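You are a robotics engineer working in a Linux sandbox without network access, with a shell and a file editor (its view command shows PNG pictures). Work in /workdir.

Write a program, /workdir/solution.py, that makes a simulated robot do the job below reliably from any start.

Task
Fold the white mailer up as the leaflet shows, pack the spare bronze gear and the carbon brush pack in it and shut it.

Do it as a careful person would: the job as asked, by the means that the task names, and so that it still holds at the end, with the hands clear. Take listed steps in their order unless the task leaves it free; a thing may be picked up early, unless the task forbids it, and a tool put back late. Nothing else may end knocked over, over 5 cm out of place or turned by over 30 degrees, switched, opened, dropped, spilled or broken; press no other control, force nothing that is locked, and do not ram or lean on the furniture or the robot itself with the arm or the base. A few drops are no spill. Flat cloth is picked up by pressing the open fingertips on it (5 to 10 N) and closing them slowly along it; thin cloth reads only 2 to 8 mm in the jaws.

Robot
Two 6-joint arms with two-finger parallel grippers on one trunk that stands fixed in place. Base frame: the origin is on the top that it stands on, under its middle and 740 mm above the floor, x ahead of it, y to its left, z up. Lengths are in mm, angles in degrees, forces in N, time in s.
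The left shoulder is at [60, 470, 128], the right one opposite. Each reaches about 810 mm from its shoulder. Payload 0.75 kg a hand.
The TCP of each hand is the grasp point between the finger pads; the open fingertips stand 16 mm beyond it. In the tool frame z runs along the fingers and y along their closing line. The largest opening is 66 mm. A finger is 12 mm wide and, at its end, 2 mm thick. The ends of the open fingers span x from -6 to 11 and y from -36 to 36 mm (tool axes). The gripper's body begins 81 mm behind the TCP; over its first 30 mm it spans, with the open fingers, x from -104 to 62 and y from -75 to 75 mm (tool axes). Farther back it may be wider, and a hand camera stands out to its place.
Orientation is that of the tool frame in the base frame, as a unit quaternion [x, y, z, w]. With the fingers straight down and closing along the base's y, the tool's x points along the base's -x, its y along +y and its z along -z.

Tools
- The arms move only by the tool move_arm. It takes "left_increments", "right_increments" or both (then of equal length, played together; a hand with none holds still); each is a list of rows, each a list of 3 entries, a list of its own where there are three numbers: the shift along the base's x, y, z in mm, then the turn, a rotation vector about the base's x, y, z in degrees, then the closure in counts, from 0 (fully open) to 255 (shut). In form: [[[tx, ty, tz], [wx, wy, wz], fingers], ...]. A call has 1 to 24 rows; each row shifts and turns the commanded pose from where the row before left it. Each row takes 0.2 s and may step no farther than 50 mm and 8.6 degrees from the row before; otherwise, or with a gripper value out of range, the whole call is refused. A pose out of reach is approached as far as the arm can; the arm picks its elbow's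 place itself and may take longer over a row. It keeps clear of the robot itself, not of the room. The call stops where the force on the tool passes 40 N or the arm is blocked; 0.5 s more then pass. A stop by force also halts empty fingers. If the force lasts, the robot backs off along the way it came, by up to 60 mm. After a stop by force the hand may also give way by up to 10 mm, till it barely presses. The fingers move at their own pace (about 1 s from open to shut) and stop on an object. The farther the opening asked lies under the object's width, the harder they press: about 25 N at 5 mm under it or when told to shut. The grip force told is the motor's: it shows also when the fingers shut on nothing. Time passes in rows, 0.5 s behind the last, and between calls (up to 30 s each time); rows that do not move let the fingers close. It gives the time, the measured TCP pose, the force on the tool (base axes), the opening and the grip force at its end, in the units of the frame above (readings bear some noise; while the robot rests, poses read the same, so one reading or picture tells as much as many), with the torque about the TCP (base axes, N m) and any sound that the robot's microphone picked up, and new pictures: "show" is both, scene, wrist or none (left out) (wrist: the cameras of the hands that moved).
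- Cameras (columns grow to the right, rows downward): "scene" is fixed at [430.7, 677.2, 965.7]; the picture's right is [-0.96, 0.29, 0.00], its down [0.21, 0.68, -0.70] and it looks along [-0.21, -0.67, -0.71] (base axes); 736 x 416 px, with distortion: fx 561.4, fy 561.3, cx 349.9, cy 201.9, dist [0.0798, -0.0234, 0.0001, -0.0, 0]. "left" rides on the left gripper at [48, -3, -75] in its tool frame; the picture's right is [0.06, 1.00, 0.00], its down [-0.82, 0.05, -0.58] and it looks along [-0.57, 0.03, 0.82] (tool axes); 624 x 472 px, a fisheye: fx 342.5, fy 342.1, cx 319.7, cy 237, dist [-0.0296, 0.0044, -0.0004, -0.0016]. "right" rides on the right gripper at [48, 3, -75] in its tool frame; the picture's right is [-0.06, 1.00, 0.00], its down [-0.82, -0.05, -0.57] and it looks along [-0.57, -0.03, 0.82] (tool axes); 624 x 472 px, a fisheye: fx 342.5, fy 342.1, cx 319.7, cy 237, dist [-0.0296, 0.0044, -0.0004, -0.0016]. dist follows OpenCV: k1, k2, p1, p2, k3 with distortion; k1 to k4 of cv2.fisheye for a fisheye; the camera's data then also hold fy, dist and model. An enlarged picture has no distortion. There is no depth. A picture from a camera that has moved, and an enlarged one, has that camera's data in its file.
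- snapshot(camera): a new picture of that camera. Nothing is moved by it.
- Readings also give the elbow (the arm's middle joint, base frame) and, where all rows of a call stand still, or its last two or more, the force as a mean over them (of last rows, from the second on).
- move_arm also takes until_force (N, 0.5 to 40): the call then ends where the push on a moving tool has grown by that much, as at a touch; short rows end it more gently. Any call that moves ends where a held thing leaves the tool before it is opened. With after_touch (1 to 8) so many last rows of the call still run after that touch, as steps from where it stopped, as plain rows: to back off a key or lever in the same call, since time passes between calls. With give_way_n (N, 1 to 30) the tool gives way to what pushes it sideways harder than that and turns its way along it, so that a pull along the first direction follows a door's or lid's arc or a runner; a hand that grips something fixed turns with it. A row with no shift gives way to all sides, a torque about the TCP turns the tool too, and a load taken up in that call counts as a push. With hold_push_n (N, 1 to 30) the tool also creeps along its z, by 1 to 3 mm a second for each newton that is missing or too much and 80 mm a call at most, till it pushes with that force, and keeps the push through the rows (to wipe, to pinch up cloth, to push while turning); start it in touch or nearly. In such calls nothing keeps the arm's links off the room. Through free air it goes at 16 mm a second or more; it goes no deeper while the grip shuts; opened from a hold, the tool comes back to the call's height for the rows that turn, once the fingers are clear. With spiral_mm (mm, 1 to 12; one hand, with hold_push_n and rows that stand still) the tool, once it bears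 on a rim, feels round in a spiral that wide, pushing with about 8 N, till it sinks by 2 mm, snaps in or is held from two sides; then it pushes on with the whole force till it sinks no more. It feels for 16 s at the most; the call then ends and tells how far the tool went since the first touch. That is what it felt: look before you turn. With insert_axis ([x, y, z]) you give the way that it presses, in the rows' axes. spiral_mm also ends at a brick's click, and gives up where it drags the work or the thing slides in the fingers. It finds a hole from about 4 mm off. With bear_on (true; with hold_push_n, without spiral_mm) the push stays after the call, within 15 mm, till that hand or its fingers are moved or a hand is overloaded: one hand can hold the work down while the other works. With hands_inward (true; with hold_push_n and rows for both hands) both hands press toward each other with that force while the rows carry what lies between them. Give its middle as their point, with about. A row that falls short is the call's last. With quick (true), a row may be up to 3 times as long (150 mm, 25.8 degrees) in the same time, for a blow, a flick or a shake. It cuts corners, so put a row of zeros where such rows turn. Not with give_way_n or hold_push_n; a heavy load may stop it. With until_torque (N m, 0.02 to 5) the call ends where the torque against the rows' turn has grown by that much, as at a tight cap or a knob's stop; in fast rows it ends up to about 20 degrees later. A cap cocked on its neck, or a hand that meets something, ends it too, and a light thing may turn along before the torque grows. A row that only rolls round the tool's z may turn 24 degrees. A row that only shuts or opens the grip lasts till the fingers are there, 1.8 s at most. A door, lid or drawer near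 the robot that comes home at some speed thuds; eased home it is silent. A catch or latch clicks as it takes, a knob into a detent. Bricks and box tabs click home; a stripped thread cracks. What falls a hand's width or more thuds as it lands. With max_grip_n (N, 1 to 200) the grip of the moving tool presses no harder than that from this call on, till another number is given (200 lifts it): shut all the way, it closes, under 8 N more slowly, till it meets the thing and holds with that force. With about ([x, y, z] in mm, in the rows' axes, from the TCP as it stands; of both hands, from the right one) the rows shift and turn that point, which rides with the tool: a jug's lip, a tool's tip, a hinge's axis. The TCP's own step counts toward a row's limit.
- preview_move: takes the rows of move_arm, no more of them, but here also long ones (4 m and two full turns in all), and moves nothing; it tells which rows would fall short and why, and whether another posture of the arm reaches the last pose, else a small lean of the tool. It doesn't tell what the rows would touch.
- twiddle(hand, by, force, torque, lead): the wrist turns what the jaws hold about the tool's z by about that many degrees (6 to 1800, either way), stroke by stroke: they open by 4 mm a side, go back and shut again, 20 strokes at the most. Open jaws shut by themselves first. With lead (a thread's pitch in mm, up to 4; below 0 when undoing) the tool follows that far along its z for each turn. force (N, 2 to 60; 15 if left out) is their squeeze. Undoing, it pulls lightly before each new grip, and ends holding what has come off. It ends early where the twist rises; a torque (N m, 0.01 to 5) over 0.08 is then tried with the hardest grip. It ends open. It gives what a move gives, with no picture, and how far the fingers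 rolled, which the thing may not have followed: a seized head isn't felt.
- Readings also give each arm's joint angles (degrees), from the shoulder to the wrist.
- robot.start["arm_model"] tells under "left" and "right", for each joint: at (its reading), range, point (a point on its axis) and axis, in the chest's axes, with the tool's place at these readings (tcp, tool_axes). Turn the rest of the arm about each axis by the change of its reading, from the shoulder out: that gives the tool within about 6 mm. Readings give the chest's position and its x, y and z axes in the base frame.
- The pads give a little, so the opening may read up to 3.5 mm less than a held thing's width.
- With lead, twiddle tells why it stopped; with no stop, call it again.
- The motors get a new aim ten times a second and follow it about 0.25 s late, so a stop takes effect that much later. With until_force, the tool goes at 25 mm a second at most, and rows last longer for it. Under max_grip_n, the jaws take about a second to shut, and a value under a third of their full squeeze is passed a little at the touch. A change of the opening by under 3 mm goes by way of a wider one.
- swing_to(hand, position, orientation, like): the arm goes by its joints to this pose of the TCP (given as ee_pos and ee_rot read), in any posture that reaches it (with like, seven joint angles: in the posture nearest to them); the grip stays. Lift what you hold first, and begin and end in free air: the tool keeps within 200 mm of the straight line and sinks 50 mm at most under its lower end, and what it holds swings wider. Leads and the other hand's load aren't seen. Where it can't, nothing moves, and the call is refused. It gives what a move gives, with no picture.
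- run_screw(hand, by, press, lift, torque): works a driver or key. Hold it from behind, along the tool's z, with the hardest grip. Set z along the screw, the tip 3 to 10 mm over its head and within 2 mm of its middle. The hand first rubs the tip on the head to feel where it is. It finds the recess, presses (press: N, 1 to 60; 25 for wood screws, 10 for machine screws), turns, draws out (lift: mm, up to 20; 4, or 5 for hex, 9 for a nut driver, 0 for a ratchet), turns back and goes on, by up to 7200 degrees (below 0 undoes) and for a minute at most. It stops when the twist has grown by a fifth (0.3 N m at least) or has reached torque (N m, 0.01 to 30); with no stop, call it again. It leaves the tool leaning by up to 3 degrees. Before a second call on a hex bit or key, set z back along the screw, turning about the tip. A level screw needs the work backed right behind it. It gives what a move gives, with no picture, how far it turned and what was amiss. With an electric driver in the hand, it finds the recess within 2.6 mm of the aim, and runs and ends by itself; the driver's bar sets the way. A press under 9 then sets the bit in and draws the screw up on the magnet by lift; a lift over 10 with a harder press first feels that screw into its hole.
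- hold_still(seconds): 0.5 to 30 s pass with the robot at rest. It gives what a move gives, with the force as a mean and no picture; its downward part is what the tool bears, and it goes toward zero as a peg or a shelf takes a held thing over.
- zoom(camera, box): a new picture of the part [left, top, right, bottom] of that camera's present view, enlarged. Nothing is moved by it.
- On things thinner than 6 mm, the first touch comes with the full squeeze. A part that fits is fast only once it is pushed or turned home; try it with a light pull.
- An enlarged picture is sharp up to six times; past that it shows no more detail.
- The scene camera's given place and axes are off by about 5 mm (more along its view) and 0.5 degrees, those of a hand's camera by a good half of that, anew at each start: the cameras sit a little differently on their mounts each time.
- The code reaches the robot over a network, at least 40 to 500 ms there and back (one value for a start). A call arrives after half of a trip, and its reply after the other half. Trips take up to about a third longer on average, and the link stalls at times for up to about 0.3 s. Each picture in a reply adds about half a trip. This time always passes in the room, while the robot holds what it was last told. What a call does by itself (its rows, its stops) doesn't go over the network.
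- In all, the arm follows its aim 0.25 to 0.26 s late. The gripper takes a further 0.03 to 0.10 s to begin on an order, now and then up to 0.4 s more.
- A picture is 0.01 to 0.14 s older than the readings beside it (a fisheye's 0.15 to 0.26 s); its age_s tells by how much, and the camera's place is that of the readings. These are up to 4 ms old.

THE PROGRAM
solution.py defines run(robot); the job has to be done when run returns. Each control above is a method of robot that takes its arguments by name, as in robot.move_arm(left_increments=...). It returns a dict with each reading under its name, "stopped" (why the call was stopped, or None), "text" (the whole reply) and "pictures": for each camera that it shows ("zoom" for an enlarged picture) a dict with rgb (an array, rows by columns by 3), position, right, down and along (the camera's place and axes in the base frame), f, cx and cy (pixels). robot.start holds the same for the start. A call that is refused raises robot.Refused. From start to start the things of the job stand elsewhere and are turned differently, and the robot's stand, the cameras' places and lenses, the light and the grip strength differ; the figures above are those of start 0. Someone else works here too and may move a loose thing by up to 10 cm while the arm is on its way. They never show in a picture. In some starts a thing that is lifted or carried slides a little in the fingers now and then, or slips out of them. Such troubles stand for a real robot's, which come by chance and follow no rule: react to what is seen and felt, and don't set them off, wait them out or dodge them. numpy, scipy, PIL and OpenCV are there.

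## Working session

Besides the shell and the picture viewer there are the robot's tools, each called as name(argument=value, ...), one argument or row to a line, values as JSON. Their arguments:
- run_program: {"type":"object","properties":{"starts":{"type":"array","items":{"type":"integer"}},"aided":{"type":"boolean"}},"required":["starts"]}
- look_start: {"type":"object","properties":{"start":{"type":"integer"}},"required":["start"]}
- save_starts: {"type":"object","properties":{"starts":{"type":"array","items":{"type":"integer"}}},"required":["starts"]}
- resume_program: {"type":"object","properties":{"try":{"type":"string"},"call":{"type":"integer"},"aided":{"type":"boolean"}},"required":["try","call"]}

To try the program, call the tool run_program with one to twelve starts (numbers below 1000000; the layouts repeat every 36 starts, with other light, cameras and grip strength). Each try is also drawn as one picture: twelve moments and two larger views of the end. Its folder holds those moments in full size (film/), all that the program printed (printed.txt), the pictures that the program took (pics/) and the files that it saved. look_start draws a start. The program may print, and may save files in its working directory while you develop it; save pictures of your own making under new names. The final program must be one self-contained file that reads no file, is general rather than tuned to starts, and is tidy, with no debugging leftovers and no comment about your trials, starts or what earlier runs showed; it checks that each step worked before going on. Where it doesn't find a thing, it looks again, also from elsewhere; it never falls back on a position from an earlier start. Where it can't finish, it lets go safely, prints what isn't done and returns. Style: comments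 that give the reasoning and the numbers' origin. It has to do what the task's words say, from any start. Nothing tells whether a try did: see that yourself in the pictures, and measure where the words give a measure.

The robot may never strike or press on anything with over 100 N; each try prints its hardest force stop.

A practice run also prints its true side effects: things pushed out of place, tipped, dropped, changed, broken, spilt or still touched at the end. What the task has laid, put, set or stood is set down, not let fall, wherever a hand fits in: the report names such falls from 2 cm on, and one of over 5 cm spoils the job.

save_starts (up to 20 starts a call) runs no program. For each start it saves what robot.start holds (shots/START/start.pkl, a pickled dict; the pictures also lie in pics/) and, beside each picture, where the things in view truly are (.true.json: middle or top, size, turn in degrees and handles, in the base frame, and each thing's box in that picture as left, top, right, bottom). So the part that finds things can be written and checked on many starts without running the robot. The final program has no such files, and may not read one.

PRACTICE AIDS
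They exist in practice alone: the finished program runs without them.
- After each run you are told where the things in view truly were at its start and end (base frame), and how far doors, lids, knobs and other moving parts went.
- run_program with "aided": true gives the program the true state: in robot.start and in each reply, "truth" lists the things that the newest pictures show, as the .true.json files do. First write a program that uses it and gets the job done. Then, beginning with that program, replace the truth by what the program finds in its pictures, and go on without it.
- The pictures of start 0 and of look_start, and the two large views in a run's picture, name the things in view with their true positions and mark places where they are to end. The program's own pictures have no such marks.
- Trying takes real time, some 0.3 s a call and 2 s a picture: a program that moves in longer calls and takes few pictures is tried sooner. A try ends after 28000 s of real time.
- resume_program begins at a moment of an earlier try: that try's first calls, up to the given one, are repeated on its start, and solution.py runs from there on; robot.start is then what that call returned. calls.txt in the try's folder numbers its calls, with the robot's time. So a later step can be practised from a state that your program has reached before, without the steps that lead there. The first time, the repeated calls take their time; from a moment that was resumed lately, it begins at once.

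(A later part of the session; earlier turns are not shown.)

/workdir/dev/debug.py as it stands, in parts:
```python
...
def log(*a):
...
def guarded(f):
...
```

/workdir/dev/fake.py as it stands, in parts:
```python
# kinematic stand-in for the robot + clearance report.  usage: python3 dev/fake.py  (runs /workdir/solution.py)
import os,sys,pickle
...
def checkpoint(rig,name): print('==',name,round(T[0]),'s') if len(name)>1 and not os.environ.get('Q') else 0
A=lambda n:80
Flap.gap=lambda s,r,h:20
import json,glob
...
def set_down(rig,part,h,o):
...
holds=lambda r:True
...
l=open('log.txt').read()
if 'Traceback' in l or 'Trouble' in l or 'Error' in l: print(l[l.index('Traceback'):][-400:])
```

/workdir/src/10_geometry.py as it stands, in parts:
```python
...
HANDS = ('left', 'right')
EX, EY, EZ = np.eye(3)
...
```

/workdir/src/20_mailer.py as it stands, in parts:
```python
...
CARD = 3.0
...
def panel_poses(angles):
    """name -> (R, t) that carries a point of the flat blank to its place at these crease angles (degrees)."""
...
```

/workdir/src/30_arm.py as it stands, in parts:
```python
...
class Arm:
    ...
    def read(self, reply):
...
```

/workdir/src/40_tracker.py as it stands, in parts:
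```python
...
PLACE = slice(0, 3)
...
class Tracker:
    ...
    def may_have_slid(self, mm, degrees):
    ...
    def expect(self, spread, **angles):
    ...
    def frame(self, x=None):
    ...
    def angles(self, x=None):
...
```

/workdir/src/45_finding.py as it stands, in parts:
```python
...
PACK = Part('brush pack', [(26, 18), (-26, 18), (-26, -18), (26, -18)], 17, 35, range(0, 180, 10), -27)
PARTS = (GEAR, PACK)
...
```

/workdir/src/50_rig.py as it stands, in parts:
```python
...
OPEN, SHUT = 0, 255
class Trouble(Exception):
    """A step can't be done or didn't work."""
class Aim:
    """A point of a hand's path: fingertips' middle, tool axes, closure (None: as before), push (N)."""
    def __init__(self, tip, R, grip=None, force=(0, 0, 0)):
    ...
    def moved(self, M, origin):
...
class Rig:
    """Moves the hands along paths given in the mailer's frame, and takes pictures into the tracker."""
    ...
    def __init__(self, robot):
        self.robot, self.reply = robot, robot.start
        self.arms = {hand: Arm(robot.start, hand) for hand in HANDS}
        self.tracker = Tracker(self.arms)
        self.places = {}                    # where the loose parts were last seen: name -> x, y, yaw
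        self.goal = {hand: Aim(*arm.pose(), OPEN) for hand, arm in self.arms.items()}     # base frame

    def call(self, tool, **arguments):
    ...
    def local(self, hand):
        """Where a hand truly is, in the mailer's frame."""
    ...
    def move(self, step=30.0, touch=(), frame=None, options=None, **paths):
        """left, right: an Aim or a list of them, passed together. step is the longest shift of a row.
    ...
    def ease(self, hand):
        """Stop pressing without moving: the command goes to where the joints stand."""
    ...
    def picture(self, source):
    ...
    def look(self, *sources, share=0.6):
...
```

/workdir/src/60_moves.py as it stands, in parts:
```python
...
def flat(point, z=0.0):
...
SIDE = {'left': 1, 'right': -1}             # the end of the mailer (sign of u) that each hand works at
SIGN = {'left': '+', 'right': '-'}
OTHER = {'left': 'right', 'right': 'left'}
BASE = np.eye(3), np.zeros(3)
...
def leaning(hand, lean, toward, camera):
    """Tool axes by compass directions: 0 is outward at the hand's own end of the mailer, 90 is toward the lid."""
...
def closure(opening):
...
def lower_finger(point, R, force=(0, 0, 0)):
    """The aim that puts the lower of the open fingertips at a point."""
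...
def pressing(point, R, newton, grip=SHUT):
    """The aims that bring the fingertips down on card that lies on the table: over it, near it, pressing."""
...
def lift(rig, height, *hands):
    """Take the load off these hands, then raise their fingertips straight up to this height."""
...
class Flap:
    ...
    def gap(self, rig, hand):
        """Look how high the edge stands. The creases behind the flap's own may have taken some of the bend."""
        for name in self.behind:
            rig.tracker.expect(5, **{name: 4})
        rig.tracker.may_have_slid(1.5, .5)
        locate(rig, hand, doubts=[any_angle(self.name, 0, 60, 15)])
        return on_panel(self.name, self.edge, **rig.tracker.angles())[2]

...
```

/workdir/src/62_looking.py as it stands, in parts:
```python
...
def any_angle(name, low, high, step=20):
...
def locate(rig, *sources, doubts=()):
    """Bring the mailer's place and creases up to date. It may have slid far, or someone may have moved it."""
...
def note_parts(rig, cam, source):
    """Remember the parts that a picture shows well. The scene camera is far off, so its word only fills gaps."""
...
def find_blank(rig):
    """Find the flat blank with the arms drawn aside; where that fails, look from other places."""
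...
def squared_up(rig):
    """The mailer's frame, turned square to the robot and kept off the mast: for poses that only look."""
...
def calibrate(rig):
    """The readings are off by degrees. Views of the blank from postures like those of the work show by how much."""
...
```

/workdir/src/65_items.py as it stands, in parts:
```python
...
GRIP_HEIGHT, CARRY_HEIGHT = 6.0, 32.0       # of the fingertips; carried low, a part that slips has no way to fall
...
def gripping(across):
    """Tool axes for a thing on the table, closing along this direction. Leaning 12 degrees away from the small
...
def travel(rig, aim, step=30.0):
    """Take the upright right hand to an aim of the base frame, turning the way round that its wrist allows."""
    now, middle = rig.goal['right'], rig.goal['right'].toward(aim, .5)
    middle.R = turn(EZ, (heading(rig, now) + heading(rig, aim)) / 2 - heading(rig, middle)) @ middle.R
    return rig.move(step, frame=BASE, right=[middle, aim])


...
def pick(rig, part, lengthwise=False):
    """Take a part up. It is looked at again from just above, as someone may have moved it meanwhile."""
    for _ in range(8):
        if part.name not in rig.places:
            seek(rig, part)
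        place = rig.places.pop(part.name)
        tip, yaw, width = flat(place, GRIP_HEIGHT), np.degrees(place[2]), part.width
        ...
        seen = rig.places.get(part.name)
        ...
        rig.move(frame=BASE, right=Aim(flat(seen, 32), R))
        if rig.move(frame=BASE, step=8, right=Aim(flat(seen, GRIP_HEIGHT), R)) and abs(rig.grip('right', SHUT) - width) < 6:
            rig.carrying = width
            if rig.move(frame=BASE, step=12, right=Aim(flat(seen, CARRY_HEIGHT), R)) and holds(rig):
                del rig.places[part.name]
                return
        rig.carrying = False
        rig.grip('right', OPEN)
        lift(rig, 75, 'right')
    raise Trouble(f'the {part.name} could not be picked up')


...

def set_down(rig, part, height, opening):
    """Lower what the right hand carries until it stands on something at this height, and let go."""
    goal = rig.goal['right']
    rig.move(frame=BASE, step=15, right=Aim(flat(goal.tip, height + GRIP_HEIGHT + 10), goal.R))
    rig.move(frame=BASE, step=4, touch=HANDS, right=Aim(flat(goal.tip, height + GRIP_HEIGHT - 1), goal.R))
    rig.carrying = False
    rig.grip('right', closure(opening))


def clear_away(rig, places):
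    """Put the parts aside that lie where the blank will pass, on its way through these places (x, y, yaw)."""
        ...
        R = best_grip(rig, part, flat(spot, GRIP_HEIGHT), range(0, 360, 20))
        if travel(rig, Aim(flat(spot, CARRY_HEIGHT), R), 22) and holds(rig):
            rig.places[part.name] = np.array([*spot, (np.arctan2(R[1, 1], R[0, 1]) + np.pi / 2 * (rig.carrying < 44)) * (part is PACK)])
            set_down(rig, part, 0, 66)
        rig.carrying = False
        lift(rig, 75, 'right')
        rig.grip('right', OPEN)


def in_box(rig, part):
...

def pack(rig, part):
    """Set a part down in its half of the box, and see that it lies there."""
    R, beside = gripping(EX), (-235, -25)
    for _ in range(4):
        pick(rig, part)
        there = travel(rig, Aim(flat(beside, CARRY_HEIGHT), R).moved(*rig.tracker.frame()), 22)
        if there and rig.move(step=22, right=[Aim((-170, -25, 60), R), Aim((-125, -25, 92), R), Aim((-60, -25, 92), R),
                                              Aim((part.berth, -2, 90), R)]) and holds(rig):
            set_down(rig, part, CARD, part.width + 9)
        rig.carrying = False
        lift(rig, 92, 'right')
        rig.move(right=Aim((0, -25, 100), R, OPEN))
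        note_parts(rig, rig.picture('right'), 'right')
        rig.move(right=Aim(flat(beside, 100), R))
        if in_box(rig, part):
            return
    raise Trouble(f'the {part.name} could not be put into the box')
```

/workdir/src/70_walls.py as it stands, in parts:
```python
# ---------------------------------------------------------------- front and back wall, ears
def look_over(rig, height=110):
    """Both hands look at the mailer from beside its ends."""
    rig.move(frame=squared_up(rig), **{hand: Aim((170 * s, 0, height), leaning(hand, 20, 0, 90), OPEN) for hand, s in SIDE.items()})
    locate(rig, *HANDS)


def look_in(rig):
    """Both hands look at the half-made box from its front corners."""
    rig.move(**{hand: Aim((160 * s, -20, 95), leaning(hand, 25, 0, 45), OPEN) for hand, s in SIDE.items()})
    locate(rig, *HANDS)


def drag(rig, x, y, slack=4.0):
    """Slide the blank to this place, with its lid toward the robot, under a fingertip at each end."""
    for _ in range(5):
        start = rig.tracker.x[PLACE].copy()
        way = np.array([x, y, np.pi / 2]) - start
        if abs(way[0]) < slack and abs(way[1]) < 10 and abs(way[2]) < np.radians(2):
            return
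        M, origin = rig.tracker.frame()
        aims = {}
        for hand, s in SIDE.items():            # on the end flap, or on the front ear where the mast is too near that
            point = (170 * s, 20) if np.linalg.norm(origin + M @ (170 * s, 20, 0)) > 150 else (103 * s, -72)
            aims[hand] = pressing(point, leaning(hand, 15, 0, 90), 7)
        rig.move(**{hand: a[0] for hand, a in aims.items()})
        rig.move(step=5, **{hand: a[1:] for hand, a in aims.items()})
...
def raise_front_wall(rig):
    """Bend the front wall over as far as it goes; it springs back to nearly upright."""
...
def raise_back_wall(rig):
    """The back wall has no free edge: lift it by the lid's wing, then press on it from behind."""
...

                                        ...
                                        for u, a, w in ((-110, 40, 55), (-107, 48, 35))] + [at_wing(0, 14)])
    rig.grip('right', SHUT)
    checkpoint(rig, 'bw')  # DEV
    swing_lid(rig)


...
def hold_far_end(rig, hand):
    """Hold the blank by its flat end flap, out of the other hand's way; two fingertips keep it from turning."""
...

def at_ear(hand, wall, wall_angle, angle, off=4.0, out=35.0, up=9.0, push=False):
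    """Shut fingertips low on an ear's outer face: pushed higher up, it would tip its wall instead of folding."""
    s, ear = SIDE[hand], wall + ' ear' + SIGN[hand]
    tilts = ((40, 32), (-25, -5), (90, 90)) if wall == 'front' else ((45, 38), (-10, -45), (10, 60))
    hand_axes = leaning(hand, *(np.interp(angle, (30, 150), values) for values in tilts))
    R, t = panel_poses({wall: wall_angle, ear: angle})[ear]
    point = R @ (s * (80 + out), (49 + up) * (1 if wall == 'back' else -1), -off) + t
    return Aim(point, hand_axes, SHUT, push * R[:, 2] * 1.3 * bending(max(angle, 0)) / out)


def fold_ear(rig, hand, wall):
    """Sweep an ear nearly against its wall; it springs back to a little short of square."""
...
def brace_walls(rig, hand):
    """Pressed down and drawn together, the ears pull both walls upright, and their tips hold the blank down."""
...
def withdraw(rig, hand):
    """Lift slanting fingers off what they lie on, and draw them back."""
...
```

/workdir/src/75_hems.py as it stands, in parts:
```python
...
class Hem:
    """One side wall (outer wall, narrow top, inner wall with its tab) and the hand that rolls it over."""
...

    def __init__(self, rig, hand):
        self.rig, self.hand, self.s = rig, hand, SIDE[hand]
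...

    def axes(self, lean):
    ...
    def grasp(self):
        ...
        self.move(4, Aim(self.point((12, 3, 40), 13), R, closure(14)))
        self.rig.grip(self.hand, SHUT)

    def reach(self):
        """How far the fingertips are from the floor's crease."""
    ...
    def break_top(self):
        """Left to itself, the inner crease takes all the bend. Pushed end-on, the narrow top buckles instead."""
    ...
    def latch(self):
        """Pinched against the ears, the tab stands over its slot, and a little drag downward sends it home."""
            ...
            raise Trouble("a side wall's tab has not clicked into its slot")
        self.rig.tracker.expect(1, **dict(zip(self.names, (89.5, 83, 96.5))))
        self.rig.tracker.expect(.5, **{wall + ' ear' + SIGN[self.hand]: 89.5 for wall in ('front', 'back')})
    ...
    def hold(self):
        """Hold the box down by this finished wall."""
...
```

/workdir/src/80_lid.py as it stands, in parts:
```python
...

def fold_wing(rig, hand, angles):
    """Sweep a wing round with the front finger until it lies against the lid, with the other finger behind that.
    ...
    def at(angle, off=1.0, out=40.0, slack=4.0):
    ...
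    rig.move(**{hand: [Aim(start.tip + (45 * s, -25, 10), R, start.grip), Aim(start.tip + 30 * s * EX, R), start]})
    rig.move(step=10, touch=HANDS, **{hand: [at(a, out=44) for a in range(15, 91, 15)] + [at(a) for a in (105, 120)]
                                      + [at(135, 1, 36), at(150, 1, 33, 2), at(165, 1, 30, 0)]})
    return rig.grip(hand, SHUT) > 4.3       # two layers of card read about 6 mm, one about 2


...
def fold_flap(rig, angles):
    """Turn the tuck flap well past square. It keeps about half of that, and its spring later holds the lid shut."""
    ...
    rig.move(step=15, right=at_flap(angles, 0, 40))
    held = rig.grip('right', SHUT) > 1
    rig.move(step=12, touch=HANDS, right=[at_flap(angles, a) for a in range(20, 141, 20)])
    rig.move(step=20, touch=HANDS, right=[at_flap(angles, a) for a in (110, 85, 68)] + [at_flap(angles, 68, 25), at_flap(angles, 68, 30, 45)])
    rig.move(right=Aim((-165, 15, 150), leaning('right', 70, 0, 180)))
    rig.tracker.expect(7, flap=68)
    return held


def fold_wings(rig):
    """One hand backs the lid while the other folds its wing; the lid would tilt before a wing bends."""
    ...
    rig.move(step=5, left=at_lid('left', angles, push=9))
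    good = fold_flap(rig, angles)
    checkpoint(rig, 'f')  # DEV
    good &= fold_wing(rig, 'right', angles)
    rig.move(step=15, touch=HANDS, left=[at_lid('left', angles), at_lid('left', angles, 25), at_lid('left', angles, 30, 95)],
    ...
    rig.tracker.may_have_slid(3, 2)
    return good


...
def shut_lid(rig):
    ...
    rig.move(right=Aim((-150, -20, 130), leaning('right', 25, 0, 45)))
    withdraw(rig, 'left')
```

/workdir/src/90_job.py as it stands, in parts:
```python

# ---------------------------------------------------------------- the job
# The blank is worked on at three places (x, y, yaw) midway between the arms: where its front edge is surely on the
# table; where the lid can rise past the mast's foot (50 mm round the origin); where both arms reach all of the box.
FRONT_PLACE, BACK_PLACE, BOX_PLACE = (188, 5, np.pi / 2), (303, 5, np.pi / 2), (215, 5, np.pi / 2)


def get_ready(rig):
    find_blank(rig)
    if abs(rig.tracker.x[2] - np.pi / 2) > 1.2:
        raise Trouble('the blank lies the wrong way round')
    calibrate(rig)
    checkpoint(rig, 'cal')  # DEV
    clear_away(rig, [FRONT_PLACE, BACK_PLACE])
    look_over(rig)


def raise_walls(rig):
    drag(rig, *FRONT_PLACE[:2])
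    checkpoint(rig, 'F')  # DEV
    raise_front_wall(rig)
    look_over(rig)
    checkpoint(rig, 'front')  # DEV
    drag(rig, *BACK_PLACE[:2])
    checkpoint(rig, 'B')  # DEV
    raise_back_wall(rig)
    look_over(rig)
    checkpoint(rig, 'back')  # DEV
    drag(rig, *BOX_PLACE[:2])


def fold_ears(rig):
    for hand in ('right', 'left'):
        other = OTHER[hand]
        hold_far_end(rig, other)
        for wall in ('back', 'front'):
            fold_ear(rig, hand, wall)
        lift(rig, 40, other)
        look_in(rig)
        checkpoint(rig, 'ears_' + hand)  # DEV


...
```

```bash
cd /workdir; python3 - <<'EOF'
def sub(f,a,b,n=1):
    s=open('src/'+f).read(); assert s.count(a)>=1,(f,a); open('src/'+f,'w').write(s.replace(a,b) if n==0 else s.replace(a,b,n))
sub('60_moves.py',"rig.tracker.expect(5, **{name: 4})","rig.tracker.expect(5, **{name: 0})")
# ---- walls
sub('70_walls.py','''def look_over(rig, height=110):
    """Both hands look at the mailer from beside its ends."""
    rig.move(frame=squared_up(rig), **{hand: Aim((170 * s, 0, height), leaning(hand, 20, 0, 90), OPEN) for hand, s in SIDE.items()})
    locate(rig, *HANDS)


def look_in(rig):
    """Both hands look at the half-made box from its front corners."""
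    rig.move(**{hand: Aim((160 * s, -20, 95), leaning(hand, 25, 0, 45), OPEN) for hand, s in SIDE.items()})
    locate(rig, *HANDS)


def drag(rig, x, y, slack=4.0):
    """Slide the blank to this place, with its lid toward the robot, under a fingertip at each end."""
    for _ in range(5):
        start = rig.tracker.x[PLACE].copy()
        way = np.array([x, y, np.pi / 2]) - start
        if abs(way[0]) < slack and abs(way[1]) < 10 and abs(way[2]) < np.radians(2):
            return
        M, origin = rig.tracker.frame()
        aims = {}
        for hand, s in SIDE.items():            # on the end flap, or on the front ear where the mast is too near that
            point = (170 * s, 20) if np.linalg.norm(origin + M @ (170 * s, 20, 0)) > 150 else (103 * s, -72)
            aims[hand] = pressing(point, leaning(hand, 15, 0, 90), 7)
''','''def look_over(rig, doubts=()):
    """Both hands look at the mailer from beside its ends."""
    rig.move(frame=squared_up(rig), **{hand: Aim((170 * s, 0, 110), leaning(hand, 20, 0, 90), OPEN) for hand, s in SIDE.items()})
    locate(rig, *HANDS, doubts=doubts)


def look_in(rig, doubts=()):
    """Both hands look at the half-made box from its front corners."""
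    rig.move(**{hand: Aim((160 * s, -20, 95), leaning(hand, 25, 0, 45), OPEN) for hand, s in SIDE.items()})
    locate(rig, *HANDS, doubts=doubts)


def dragging_point(rig, hand):
    """Where a hand can press on the flat blank: on the end flap, unless the mast or its own shoulder is too near."""
    (M, origin), s = rig.tracker.frame(), SIDE[hand]
    for u, v in ((170, 20), (125, 0), (103, -72)):
        point = origin + M @ (u * s, v, 0)
        if np.linalg.norm(point) > 150 and np.linalg.norm((point - rig.arms[hand].points[0])[:2]) > 245:
            break
    return u * s, v


def drag(rig, place, slack=1.0):
    """Slide the blank to this place under a fingertip at each end."""
    for _ in range(5):
        start = rig.tracker.x[PLACE].copy()
        way = np.array(place) - start
        if np.all(np.abs(way) < slack * np.array([4, 10, np.radians(2)])):
            return
        aims = {hand: pressing(dragging_point(rig, hand), leaning(hand, 15, 0, 90), 7) for hand in HANDS}
''')
sub('70_walls.py','''    tilts = ((40, 32), (-25, -5), (90, 90)) if wall == 'front' else ((45, 38), (-10, -45), (10, 60))
    hand_axes = leaning(hand, *(np.interp(angle, (30, 150), values) for values in tilts))
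    R, t = panel_poses({wall: wall_angle, ear: angle})[ear]
    point = R @ (s * (80 + out), (49 + up) * (1 if wall == 'back' else -1), -off) + t
''','''    hand_axes = leaning(hand, *(np.interp(angle, (-8, 20, 60, 100, 150), values) for values in EAR_TILTS[wall]))
    R, t = panel_poses({wall: wall_angle, ear: angle})[ear]
    point = R @ (s * (80 + out), (49 + up) * (1 if wall == 'back' else -1), -off) + t
    point[2] = max(point[2], 9)             # or the slanting fingertip's corner would catch on the table
''')
sub('70_walls.py','''def at_ear(''','''# The hand's lean, its direction and that of its camera as an ear goes round: its rail must pass the lid's wing.
EAR_TILTS = {'back': ((46, 46, 46, 35, 38), (-15, -30, -45, -58, -55), (28, 18, 45, 62, 72)),
             'front': ((36, 36, 35, 33, 31), (-22, -22, -18, -12, 0), (95, 95, 95, 95, 95))}


def at_ear(''')
sub('70_walls.py','''    rig.grip('right', SHUT)
    checkpoint(rig, 'bw')  # DEV
''','''    if rig.grip('right', SHUT) < 0.9:       # one layer of card reads about 2 mm
        raise Trouble('the wing is not between the fingers')
    checkpoint(rig, 'bw')  # DEV
''')
sub('75_hems.py','''        self.rig.grip(self.hand, SHUT)

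    def reach''','''        if self.rig.grip(self.hand, SHUT) < 0.9:
            raise Trouble('the inner wall is not between the fingers')

    def reach''')
# ---- items
s=open('src/65_items.py').read()
s=s.replace("    return rig.move(step, frame=BASE, right=[middle, aim])","    rig.move(step, frame=BASE, right=[middle, aim])")
s=s.replace('''        if rig.move(frame=BASE, step=8, right=Aim(flat(seen, GRIP_HEIGHT), R)) and abs(rig.grip('right', SHUT) - width) < 6:
            rig.carrying = width
            if rig.move(frame=BASE, step=12, right=Aim(flat(seen, CARRY_HEIGHT), R)) and holds(rig):
                del rig.places[part.name]
                return
        rig.carrying = False
        rig.grip('right', OPEN)''','''        del rig.places[part.name]
        rig.move(frame=BASE, step=8, right=Aim(flat(seen, GRIP_HEIGHT), R))
        if abs(rig.grip('right', SHUT) - width) < 6:
            rig.carrying = width
            rig.move(frame=BASE, step=12, right=Aim(flat(seen, CARRY_HEIGHT), R))
            return
        rig.grip('right', OPEN)''')
s=s.replace('''def set_down(rig, part, height, opening):
    """Lower what the right hand carries until it stands on something at this height, and let go."""
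    goal = rig.goal['right']
''','''def set_down(rig, part, height, opening):
    """Lower what the right hand carries until it stands on something at this height, and let go."""
    if not holds(rig):
        raise Trouble(f'the {part.name} has slipped out of the fingers')
    goal = rig.goal['right']
''')
s=s.replace('''        if travel(rig, Aim(flat(spot, CARRY_HEIGHT), R), 22) and holds(rig):
            rig.places[part.name] = np.array([*spot, (np.arctan2(R[1, 1], R[0, 1]) + np.pi / 2 * (rig.carrying < 44)) * (part is PACK)])
            set_down(rig, part, 0, 66)
        rig.carrying = False
        lift(rig, 75, 'right')
        rig.grip('right', OPEN)
''','''        travel(rig, Aim(flat(spot, CARRY_HEIGHT), R), 22)
        yaw = (np.arctan2(R[1, 1], R[0, 1]) + np.pi / 2 * (rig.carrying < 44)) * (part is PACK)
        set_down(rig, part, 0, 66)
        rig.places[part.name] = np.array([*spot, yaw])
        lift(rig, 75, 'right')
''')
a=s.index('def pack(rig'); s=s[:a]+'''def pack(rig, part):
    """Set a part down in its half of the box."""
    R, beside = gripping(EX), (-235, -25)
    rig.move(left=Aim((215, -20, 95), leaning('left', 25, 0, 45)), right=Aim(flat(beside, 100), R))
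    pick(rig, part)
    travel(rig, Aim(flat(beside, CARRY_HEIGHT), R).moved(*rig.tracker.frame()), 22)
    rig.move(step=22, right=[Aim(point, R) for point in ((-170, -25, 60), (-125, -25, 92), (-60, -25, 92), (part.berth, -2, 90))])
    set_down(rig, part, CARD, part.width + 9)
    lift(rig, 92, 'right')


def look_for_parts(rig, doubts=()):
    """See what lies in the box, from just above it."""
    rig.move(right=Aim((0, -25, 100), gripping(EX), OPEN))
    note_parts(rig, rig.picture('right'), 'right')
    rig.move(right=Aim((-150, -25, 100), gripping(EX)))
    rig.tracker.may_have_slid(2, 1)
    look_in(rig, doubts)
'''
open('src/65_items.py','w').write(s)
# ---- lid
sub('80_lid.py','''    held = rig.grip('right', SHUT) > 1
''','''    if rig.grip('right', SHUT) < 0.9:
        raise Trouble('the tuck flap is not between the fingers')
''')
sub('80_lid.py','''    rig.tracker.expect(7, flap=68)
    return held
''','''    rig.tracker.expect(7, flap=68)
''')
sub('80_lid.py',"[at(a, out=44) for a in range(15, 91, 15)]","[at(a, out=44) for a in range(15, 91, 15) if a > angles[wing]]")
sub('80_lid.py','''    return rig.grip(hand, SHUT) > 4.3       # two layers of card read about 6 mm, one about 2
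''','''    if rig.grip(hand, SHUT) < 4.3:          # two layers of card read about 6 mm, one about 2
        raise Trouble('a wing is not between the fingers')
''')
sub('80_lid.py',"    good = fold_flap(rig, angles)\n","    if angles['flap'] < 50:\n        fold_flap(rig, angles)\n    else:\n        rig.move(right=Aim((-165, 15, 150), leaning('right', 70, 0, 180)))\n")
sub('80_lid.py',"    good &= fold_wing","    fold_wing",0)
sub('80_lid.py',"    return good\n","")
open('src/90_job.py','w').write('''

# ---------------------------------------------------------------- the job
# The blank is worked on at three places (x, y, yaw) midway between the arms: where its front edge is surely on the
# table; where the lid can rise past the mast's foot (50 mm round the origin); where both arms reach all of the box.
FRONT_PLACE, BACK_PLACE, BOX_PLACE = (188, 5, np.pi / 2), (303, 5, np.pi / 2), (215, 5, np.pi / 2)
WALLS = [any_angle(wall, 0, 100) for wall in ('front', 'back')]
LID = [any_angle('lid', -20, 100), any_angle('flap', -20, 140), any_angle('wing+', -20, 140), any_angle('wing-', -20, 140)]


def ears(hand):
    return [any_angle(wall + ' ear' + SIGN[hand], -40, 140) for wall in ('back', 'front')]


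def within(rig, low, high, *names):
    return all(low <= rig.tracker.angles()[name] <= high for name in names)


def let_go(rig):
    """After a mishap: take the load off, set a carried part down, open a little, draw back and go out to the sides."""
    def tolerate(action, *arguments, **more):
        try:
            action(*arguments, **more)
        except Trouble:
            pass

    for hand in HANDS:
        rig.ease(hand)
    if rig.carrying and holds(rig):
        goal = rig.goal['right']
        tolerate(rig.move, frame=BASE, step=6, options={'until_force': 12}, right=Aim(flat(goal.tip, GRIP_HEIGHT), goal.R))
    rig.carrying = False
    for hand in sorted(HANDS, key=lambda hand: -rig.goal[hand].tip[2]):         # the lower hand holds the box
        goal, grip = rig.goal[hand], closure(min(66, rig.arms[hand].width + 14))
        tolerate(rig.move, frame=BASE, step=15, **{hand: [Aim(goal.tip + 2 * EZ, goal.R, grip),
                                                          Aim(goal.tip + 6 * EZ - 75 * goal.R[:, 2], goal.R)]})
        tip, R = rig.local(hand)
        out = np.array([SIDE[hand] * max(190, SIDE[hand] * tip[0]), tip[1], max(tip[2], 90)])
        tolerate(rig.move, **{hand: [Aim(out, R), Aim(out, leaning(hand, 20, 0, 60))]})
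    rig.tracker.may_have_slid(8, 3)


def see_to(rig, what, action, look, doubts, done, tries=4):
    """Do a step, look, and do it again as long as it hasn't worked. A mishap may have changed any crease."""
    for _ in range(tries):
        more = []
        try:
            action()
        except Trouble as trouble:
            print(f'{what}: {trouble}')
            log('NOTE', what, trouble)  # DEV
            let_go(rig)
            more = [doubt for doubt in rig.touched if doubt not in doubts]
        look(rig, more + doubts)
        rig.touched += [doubt for doubt in doubts if doubt not in rig.touched]
        checkpoint(rig, what.replace('the ', '').replace(' ', '_'))  # DEV
        if done():
            return
    raise Trouble(f'{what} has not worked')


def get_ready(rig):
    find_blank(rig)
    if abs(rig.tracker.x[2] - np.pi / 2) > 1.2:
        raise Trouble('the blank lies the wrong way round')
    calibrate(rig)
    see_to(rig, 'making room', lambda: clear_away(rig, [FRONT_PLACE, BACK_PLACE]), look_over, [], lambda: len(rig.places) == 2)


def raise_walls(rig):
    def front():
        drag(rig, FRONT_PLACE)
        checkpoint(rig, 'F')  # DEV
        raise_front_wall(rig)

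    def back():
        drag(rig, BACK_PLACE)
        checkpoint(rig, 'B')  # DEV
        raise_back_wall(rig)

    see_to(rig, 'the front wall', front, look_over, WALLS[:1], lambda: within(rig, 64, 100, 'front'))
    see_to(rig, 'the back wall', back, look_over, [WALLS[1], LID[0], LID[3]], lambda: within(rig, 64, 100, 'back'))


def fold_ears(rig, hand):
    def open_ears():
        return [wall for wall in ('back', 'front') if not within(rig, 72, 180, wall + ' ear' + SIGN[hand])]

    def fold():
        drag(rig, BOX_PLACE, 3)
        hold_far_end(rig, OTHER[hand])
        for wall in open_ears():
            fold_ear(rig, hand, wall)
        lift(rig, 40, OTHER[hand])

    see_to(rig, f'the {hand} ears', fold, look_in, ears(hand) + [LID[2 if hand == 'left' else 3]], lambda: not open_ears())


def roll_side_wall(rig, hand):
    other, hem = OTHER[hand], Hem(rig, hand)

    def roll():
        rig.move(**{hand: lower_finger((207 * SIDE[hand], -20, 60), hem.axes(15))})
        if hand == 'right':
            brace_walls(rig, other)
        else:
            Hem(rig, other).hold()
        if rig.tracker.angles()[hem.names[1]] < 40:
            hem.grasp()
            hem.break_top()
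        hem.roll()
        hem.latch()
        withdraw(rig, other)

    states = [dict(zip(hem.names, angles)) for angles in
              ((0, 0, 0), (8, 3, 25), (30, 5, 30), (50, 5, 30), (45, 60, 10), (55, 55, 55), (70, 60, 80), (89.5, 83, 96.5))]
    see_to(rig, f'the {hand} side wall', roll, look_in, [states], lambda: hem.latched and within(rig, 84, 96, hem.names[0]))


def pack_parts(rig):
    for part in PARTS:
        see_to(rig, f'the {part.name}', lambda: pack(rig, part), look_for_parts, [], lambda: in_box(rig, part))


def shut_box(rig):
    see_to(rig, 'the wings', lambda: fold_wings(rig), look_in, LID,
           lambda: within(rig, 78, 125, 'wing+', 'wing-') and within(rig, 50, 100, 'flap'), 1)
    see_to(rig, 'the lid', lambda: shut_lid(rig), look_in, LID, lambda: within(rig, 84, 100, 'lid'), 1)


STEPS = (('find the things', get_ready),
         ('raise the front and back wall', raise_walls),
         ('fold the ears in', lambda rig: [fold_ears(rig, hand) for hand in ('right', 'left')]),
         ('roll the side walls over', lambda rig: [roll_side_wall(rig, hand) for hand in ('right', 'left')]),
         ('pack the gear and the brush pack', pack_parts),
         ('shut the lid', shut_box))


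def run(robot):
    rig = Rig(robot)
    for i, (_, step) in enumerate(STEPS):
        try:
            step(rig)
        except (Trouble, robot.Refused) as trouble:
            print(f'Stopped: {trouble}. Not done:', '; '.join(name for name, _ in STEPS[i:]))
            log('Trouble', trouble)  # DEV
            let_go(rig)
            return
    print('The mailer is folded, packed and shut.')
    log('NOTE done')  # DEV
''')
sub('50_rig.py',"        self.places = {} ","        self.touched = []                   # the creases that have been worked on, with the angles they may have\n        self.places = {} ")
sub('75_hems.py',"    def __init__(self, rig, hand):","    latched = False\n\n    def __init__(self, rig, hand):")
sub('75_hems.py',"        self.rig.tracker.expect(1, **dict(zip(self.names, (89.5","        self.latched = True\n        self.rig.tracker.expect(1, **dict(zip(self.names, (89.5")
sub('80_lid.py',"    withdraw(rig, 'left')","    withdraw(rig, 'left')\n    rig.tracker.expect(3, lid=90, flap=88, **{'wing+': 90, 'wing-': 90})\n    rig.tracker.may_have_slid(3, 2)")
open('dev/full.py','w').write('run = guarded(run)\n')
s=open('dev/fake.py').read()
s=s.replace("Flap.gap=lambda s,r,h:20","Flap.gap=lambda s,r,h:setattr(s,'n',getattr(s,'n',0)+1) or (s.n-1)*20\ndef locate(rig,*s,**k): [rig.call('snapshot') for _ in s]")
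s=s.replace("if 'Traceback' in l or 'Trouble' in l or 'Error' in l: print(l[l.index('Traceback'):][-400:])","print('\\n'.join(x for x in l.split('\\n') if x.startswith(('NOTE','Trouble'))))\nif 'Traceback' in l or 'Error' in l: print(l[-400:])")
open('dev/fake.py','w').write(s)
EOF
python3 dev/build.py dev/full.py; Q=1 python3 dev/fake.py 13 2>&1 | tail -50 | cut -c1-200
```

```text
#68  r jointstep -18
#88  r rail-lid -1, r rail-flap -1, r rail-w- -1, r cam-w- -1, r d405-flap -1, r wrist-flap -1, r d405-lid -1, r wrist-lid -0, r wrist-w- -0
#89  r rail-lid -1, r rail-w- -1, r wrist-w- 5
#90  r rail-lid -1, r rail-w- -1, r wrist-lid -0, r wrist-flap -1, r wrist-w- -0, r cam-w- -1, r d405-flap -1, r rail-flap -1, r d405-lid -1
#98  r rail-w- 1, l rail-w+ -1
#106  r jointstep -17, r rail-table 18
#107  r rail-table 18
#108  r rail-table 18
#121  l jointstep -17, l rail-table 18
#122  l rail-table 18
#123  l rail-table 17
#148  r jointstep -23
#156  hands 17
#160  r cam-w- 1
#161  r cam-w- 1
#187  l jointstep -23
  set gear [217.  32.   8.]
  set brush pack [217. -22.   8.]
#272  l jointstep -23
#280  r rail-flap -1
#282  r rail-flap -1
#285  l jointstep -23
The mailer is folded, packed and shut.
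time 590
NOTE done
```

run_program(
  starts=[73,74,75,76,78,79,82,83,86,87],
  aided=true,
)

```text
start 73: the program ran to its end; ended at 564 s after 310 calls; force stops 0; side effects: none; picture: runs/074_start73/film.png
truly, at the start (base frame, mm): white mailer middle [179.0, 40.0, 2.0], turned 121.0 degrees; spare bronze gear middle [158.0, -294.0, 8.0], turned -13.0 degrees; white mailer inside top [176.0, 38.0, 3.0], turned 121.0 degrees; carbon brush pack middle [75.0, -135.0, 12.0], turned 38.0 degrees; white mailer left front ear middle [297.0, -7.0, 2.0], turned to -0.0 degrees (shut 90.0, open 0.0); white mailer front wall middle [246.0, 81.0, 2.0], turned to -0.0 degrees (shut 90.0, open 0.0); white mailer left outer wall middle [237.0, -56.0, 2.0], turned to 0.0 degrees (shut 90.0, open 0.0); white mailer left wall top middle [254.0, -84.0, 2.0], turned to 0.0 degrees (shut 90.0, open 0.0); white mailer left inner wall middle [270.0, -111.0, 2.0], turned to 0.0 degrees (shut 90.0, open 0.0); white mailer right front ear middle [192.0, 167.0, 2.0], turned to -0.0 degrees (shut 90.0, open 0.0); white mailer left back ear middle [166.0, -86.0, 2.0], turned to 0.0 degrees (shut 90.0, open 0.0); white mailer back wall middle [112.0, 0.0, 2.0], turned to -0.0 degrees (shut 90.0, open 0.0); white mailer right outer wall middle [121.0, 137.0, 2.0], turned to -0.0 degrees (shut 90.0, open 0.0); white mailer right wall top middle [104.0, 164.0, 2.0], turned to -0.0 degrees (shut 90.0, open 0.0); white mailer left lid wing middle [95.0, -119.0, 2.0], turned to -0.0 degrees (shut 90.0, open 0.0); white mailer right back ear middle [61.0, 88.0, 2.0], turned to 0.0 degrees (shut 90.0, open 0.0)
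truly, at the end (base frame, mm): white mailer middle [181.0, 17.0, 2.0], turned 86.0 degrees; spare bronze gear middle [158.0, -294.0, 8.0], turned -13.0 degrees; white mailer inside top [177.0, 18.0, 3.0], turned 86.0 degrees; carbon brush pack middle [253.0, -333.0, 9.0], turned 31.0 degrees; white mailer right inner wall middle [195.0, 193.0, 2.0], turned to 0.1 degrees (shut 90.0, open 0.0); white mailer left inner wall middle [167.0, -159.0, 2.0], turned to 0.1 degrees (shut 90.0, open 0.0); white mailer right wall top middle [192.0, 162.0, 2.0], turned to -0.1 degrees (shut 90.0, open 0.0); white mailer left wall top middle [170.0, -127.0, 2.0], turned to -0.1 degrees (shut 90.0, open 0.0); white mailer right outer wall middle [190.0, 129.0, 2.0], turned to 0.1 degrees (shut 90.0, open 0.0); white mailer left outer wall middle [172.0, -95.0, 2.0], turned to 0.3 degrees (shut 90.0, open 0.0); white mailer left front ear middle [250.0, -90.0, 2.0], turned to -0.0 degrees (shut 90.0, open 0.0); white mailer right back ear middle [112.0, 124.0, 2.0], turned to 0.2 degrees (shut 90.0, open 0.0); white mailer right front ear middle [265.0, 112.0, 2.0], turned to 0.1 degrees (shut 90.0, open 0.0); white mailer left back ear middle [97.0, -78.0, 2.0], turned to 0.1 degrees (shut 90.0, open 0.0); white mailer right lid wing middle [34.0, 122.0, 2.0], turned to 0.1 degrees (shut 90.0, open 0.0); white mailer back wall middle [103.0, 23.0, 2.0], turned to 0.1 degrees (shut 90.0, open 0.0)
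truly, parts that move: white mailer left front ear turns from 90 (shut) to 0 (open) degrees: -0 at the start, -0 to -0 on the way, -0 at the end; white mailer front wall turns from 90 (shut) to 0 (open) degrees: -0 at the start, -0 to 7.1 on the way, 0.3 at the end; white mailer left outer wall turns from 90 (shut) to 0 (open) degrees: 0 at the start, -0.1 to 0.7 on the way, 0.3 at the end; white mailer left wall top turns from 90 (shut) to 0 (open) degrees: 0 at the start, -0.2 to 0 on the way, -0.1 at the end; white mailer left inner wall turns from 90 (shut) to 0 (open) degrees: 0 at the start, 0 to 0.2 on the way, 0.1 at the end; white mailer right front ear turns from 90 (shut) to 0 (open) degrees: -0 at the start, -0 to 0.1 on the way, 0.1 at the end; white mailer left back ear turns from 90 (shut) to 0 (open) degrees: 0 at the start, 0 to 0.1 on the way, 0.1 at the end; white mailer back wall turns from 90 (shut) to 0 (open) degrees: -0 at the start, -0 to 0.3 on the way, 0.1 at the end
the front wall: a flap could not be lifted off the table
the front wall: a flap could not be lifted off the table
the front wall: a flap could not be lifted off the table
the front wall: a flap could not be lifted off the table
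Stopped: the front wall has not worked. Not done: raise the front and back wall; fold the ears in; roll the side walls over; pack the gear and the brush pack; shut the lid

start 74: the program ran to its end; ended at 774 s after 403 calls; force stops 0; side effects: none; picture: runs/074_start74/film.png
truly, at the start (base frame, mm): white mailer middle [201.0, 163.0, 2.0], turned 60.0 degrees; white mailer inside top [197.0, 165.0, 3.0], turned 60.0 degrees; carbon brush pack middle [169.0, -112.0, 9.0], turned 91.0 degrees; white mailer left front ear middle [217.0, 37.0, 2.0], turned to -0.0 degrees (shut 90.0, open 0.0); white mailer right inner wall middle [289.0, 315.0, 2.0], turned to -0.0 degrees (shut 90.0, open 0.0); white mailer front wall middle [268.0, 124.0, 2.0], turned to 0.0 degrees (shut 90.0, open 0.0); white mailer right wall top middle [273.0, 288.0, 2.0], turned to -0.0 degrees (shut 90.0, open 0.0); white mailer right outer wall middle [257.0, 260.0, 2.0], turned to -0.0 degrees (shut 90.0, open 0.0); white mailer right front ear middle [318.0, 212.0, 2.0], turned to -0.0 degrees (shut 90.0, open 0.0); white mailer left outer wall middle [145.0, 65.0, 2.0], turned to -0.0 degrees (shut 90.0, open 0.0); white mailer left wall top middle [129.0, 37.0, 2.0], turned to -0.0 degrees (shut 90.0, open 0.0); white mailer left inner wall middle [113.0, 10.0, 2.0], turned to -0.0 degrees (shut 90.0, open 0.0); white mailer right back ear middle [185.0, 288.0, 2.0], turned to 0.0 degrees (shut 90.0, open 0.0); white mailer right lid wing middle [113.0, 320.0, 2.0], turned to 0.0 degrees (shut 90.0, open 0.0); white mailer left back ear middle [84.0, 113.0, 2.0], turned to 0.0 degrees (shut 90.0, open 0.0); white mailer back wall middle [133.0,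 202.0, 2.0], turned to -0.0 degrees (shut 90.0, open 0.0)
truly, at the end (base frame, mm): white mailer middle [229.0, 9.0, 2.0], turned 90.0 degrees; spare bronze gear middle [259.0, -332.0, 8.0], turned 8.0 degrees; white mailer inside top [225.0, 9.0, 3.0], turned 90.0 degrees; carbon brush pack middle [174.0, -317.0, 9.0], turned 51.0 degrees; white mailer left lid wing middle [177.0, -84.0, 107.0], turned to 8.5 degrees (shut 90.0, open 0.0); white mailer left wall top middle [228.0, -71.0, 60.0], turned to 81.4 degrees (shut 90.0, open 0.0); white mailer left outer wall middle [228.0, -75.0, 31.0], turned to 89.5 degrees (shut 90.0, open 0.0); white mailer left front ear middle [260.0, -71.0, 32.0], turned to 89.3 degrees (shut 90.0, open 0.0); white mailer left inner wall middle [228.0, -68.0, 32.0], turned to 97.8 degrees (shut 90.0, open 0.0); white mailer right lid wing middle [175.0, 102.0, 107.0], turned to 0.2 degrees (shut 90.0, open 0.0); white mailer left back ear middle [199.0, -71.0, 30.0], turned to 89.4 degrees (shut 90.0, open 0.0); white mailer tuck flap middle [171.0, 9.0, 179.0], turned to 0.2 degrees (shut 90.0, open 0.0); white mailer lid middle [174.0, 9.0, 107.0], turned to 0.9 degrees (shut 90.0, open 0.0); white mailer right front ear middle [261.0, 91.0, 32.0], turned to 82.9 degrees (shut 90.0, open 0.0); white mailer front wall middle [282.0, 9.0, 30.0], turned to 81.7 degrees (shut 90.0, open 0.0); white mailer right back ear middle [199.0, 92.0, 30.0], turned to 80.6 degrees (shut 90.0, open 0.0)
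truly, parts that move: white mailer left front ear turns from 90 (shut) to 0 (open) degrees: -0 at the start, -27.9 to 172 on the way, 89.3 at the end; white mailer right inner wall turns from 90 (shut) to 0 (open) degrees: -0 at the start, -0 to 0.7 on the way, 0.1 at the end; white mailer front wall turns from 90 (shut) to 0 (open) degrees: 0 at the start, -0.1 to 147.7 on the way, 81.7 at the end; white mailer right wall top turns from 90 (shut) to 0 (open) degrees: -0 at the start, -0.6 to 0.6 on the way, 0.5 at the end; white mailer right outer wall turns from 90 (shut) to 0 (open) degrees: -0 at the start, -0.9 to 2.3 on the way, 0.4 at the end; white mailer right front ear turns from 90 (shut) to 0 (open) degrees: -0 at the start, -27.9 to 172 on the way, 82.9 at the end; white mailer left outer wall turns from 90 (shut) to 0 (open) degrees: -0 at the start, -0.1 to 90 on the way, 89.5 at the end; white mailer left wall top turns from 90 (shut) to 0 (open) degrees: -0 at the start, -0.2 to 104.3 on the way, 81.4 at the end
the front wall: a flap could not be lifted off the table
the front wall: a flap could not be lifted off the table
Stopped: the mailer is not to be seen. Not done: roll the side walls over; pack the gear and the brush pack; shut the lid

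start 75: the program ran to its end; ended at 633 s after 302 calls; force stops 1, the hardest at 40 N; side effects: none; picture: runs/074_start75/film.png
truly, at the start (base frame, mm): white mailer middle [193.0, 19.0, 2.0], turned 54.0 degrees; spare bronze gear middle [327.0, -222.0, 8.0], turned 83.0 degrees; white mailer inside top [190.0, 21.0, 3.0], turned 54.0 degrees; carbon brush pack middle [214.0, -303.0, 9.0], turned -50.0 degrees; white mailer front wall middle [257.0, -26.0, 2.0], turned to 0.0 degrees (shut 90.0, open 0.0); white mailer right front ear middle [315.0, 57.0, 2.0], turned to -0.0 degrees (shut 90.0, open 0.0); white mailer right outer wall middle [259.0, 110.0, 2.0], turned to -0.0 degrees (shut 90.0, open 0.0); white mailer left front ear middle [197.0, -108.0, 2.0], turned to -0.0 degrees (shut 90.0, open 0.0); white mailer right wall top middle [278.0, 137.0, 2.0], turned to -0.0 degrees (shut 90.0, open 0.0); white mailer left outer wall middle [128.0, -73.0, 2.0], turned to -0.0 degrees (shut 90.0, open 0.0); white mailer back wall middle [130.0, 64.0, 2.0], turned to -0.0 degrees (shut 90.0, open 0.0); white mailer right inner wall middle [296.0, 162.0, 2.0], turned to -0.0 degrees (shut 90.0, open 0.0); white mailer right back ear middle [190.0, 146.0, 2.0], turned to 0.0 degrees (shut 90.0, open 0.0); white mailer left wall top middle [109.0, -99.0, 2.0], turned to -0.0 degrees (shut 90.0, open 0.0); white mailer left back ear middle [72.0, -19.0, 2.0], turned to 0.0 degrees (shut 90.0, open 0.0); white mailer left inner wall middle [91.0, -125.0, 2.0], turned to -0.0 degrees (shut 90.0, open 0.0)
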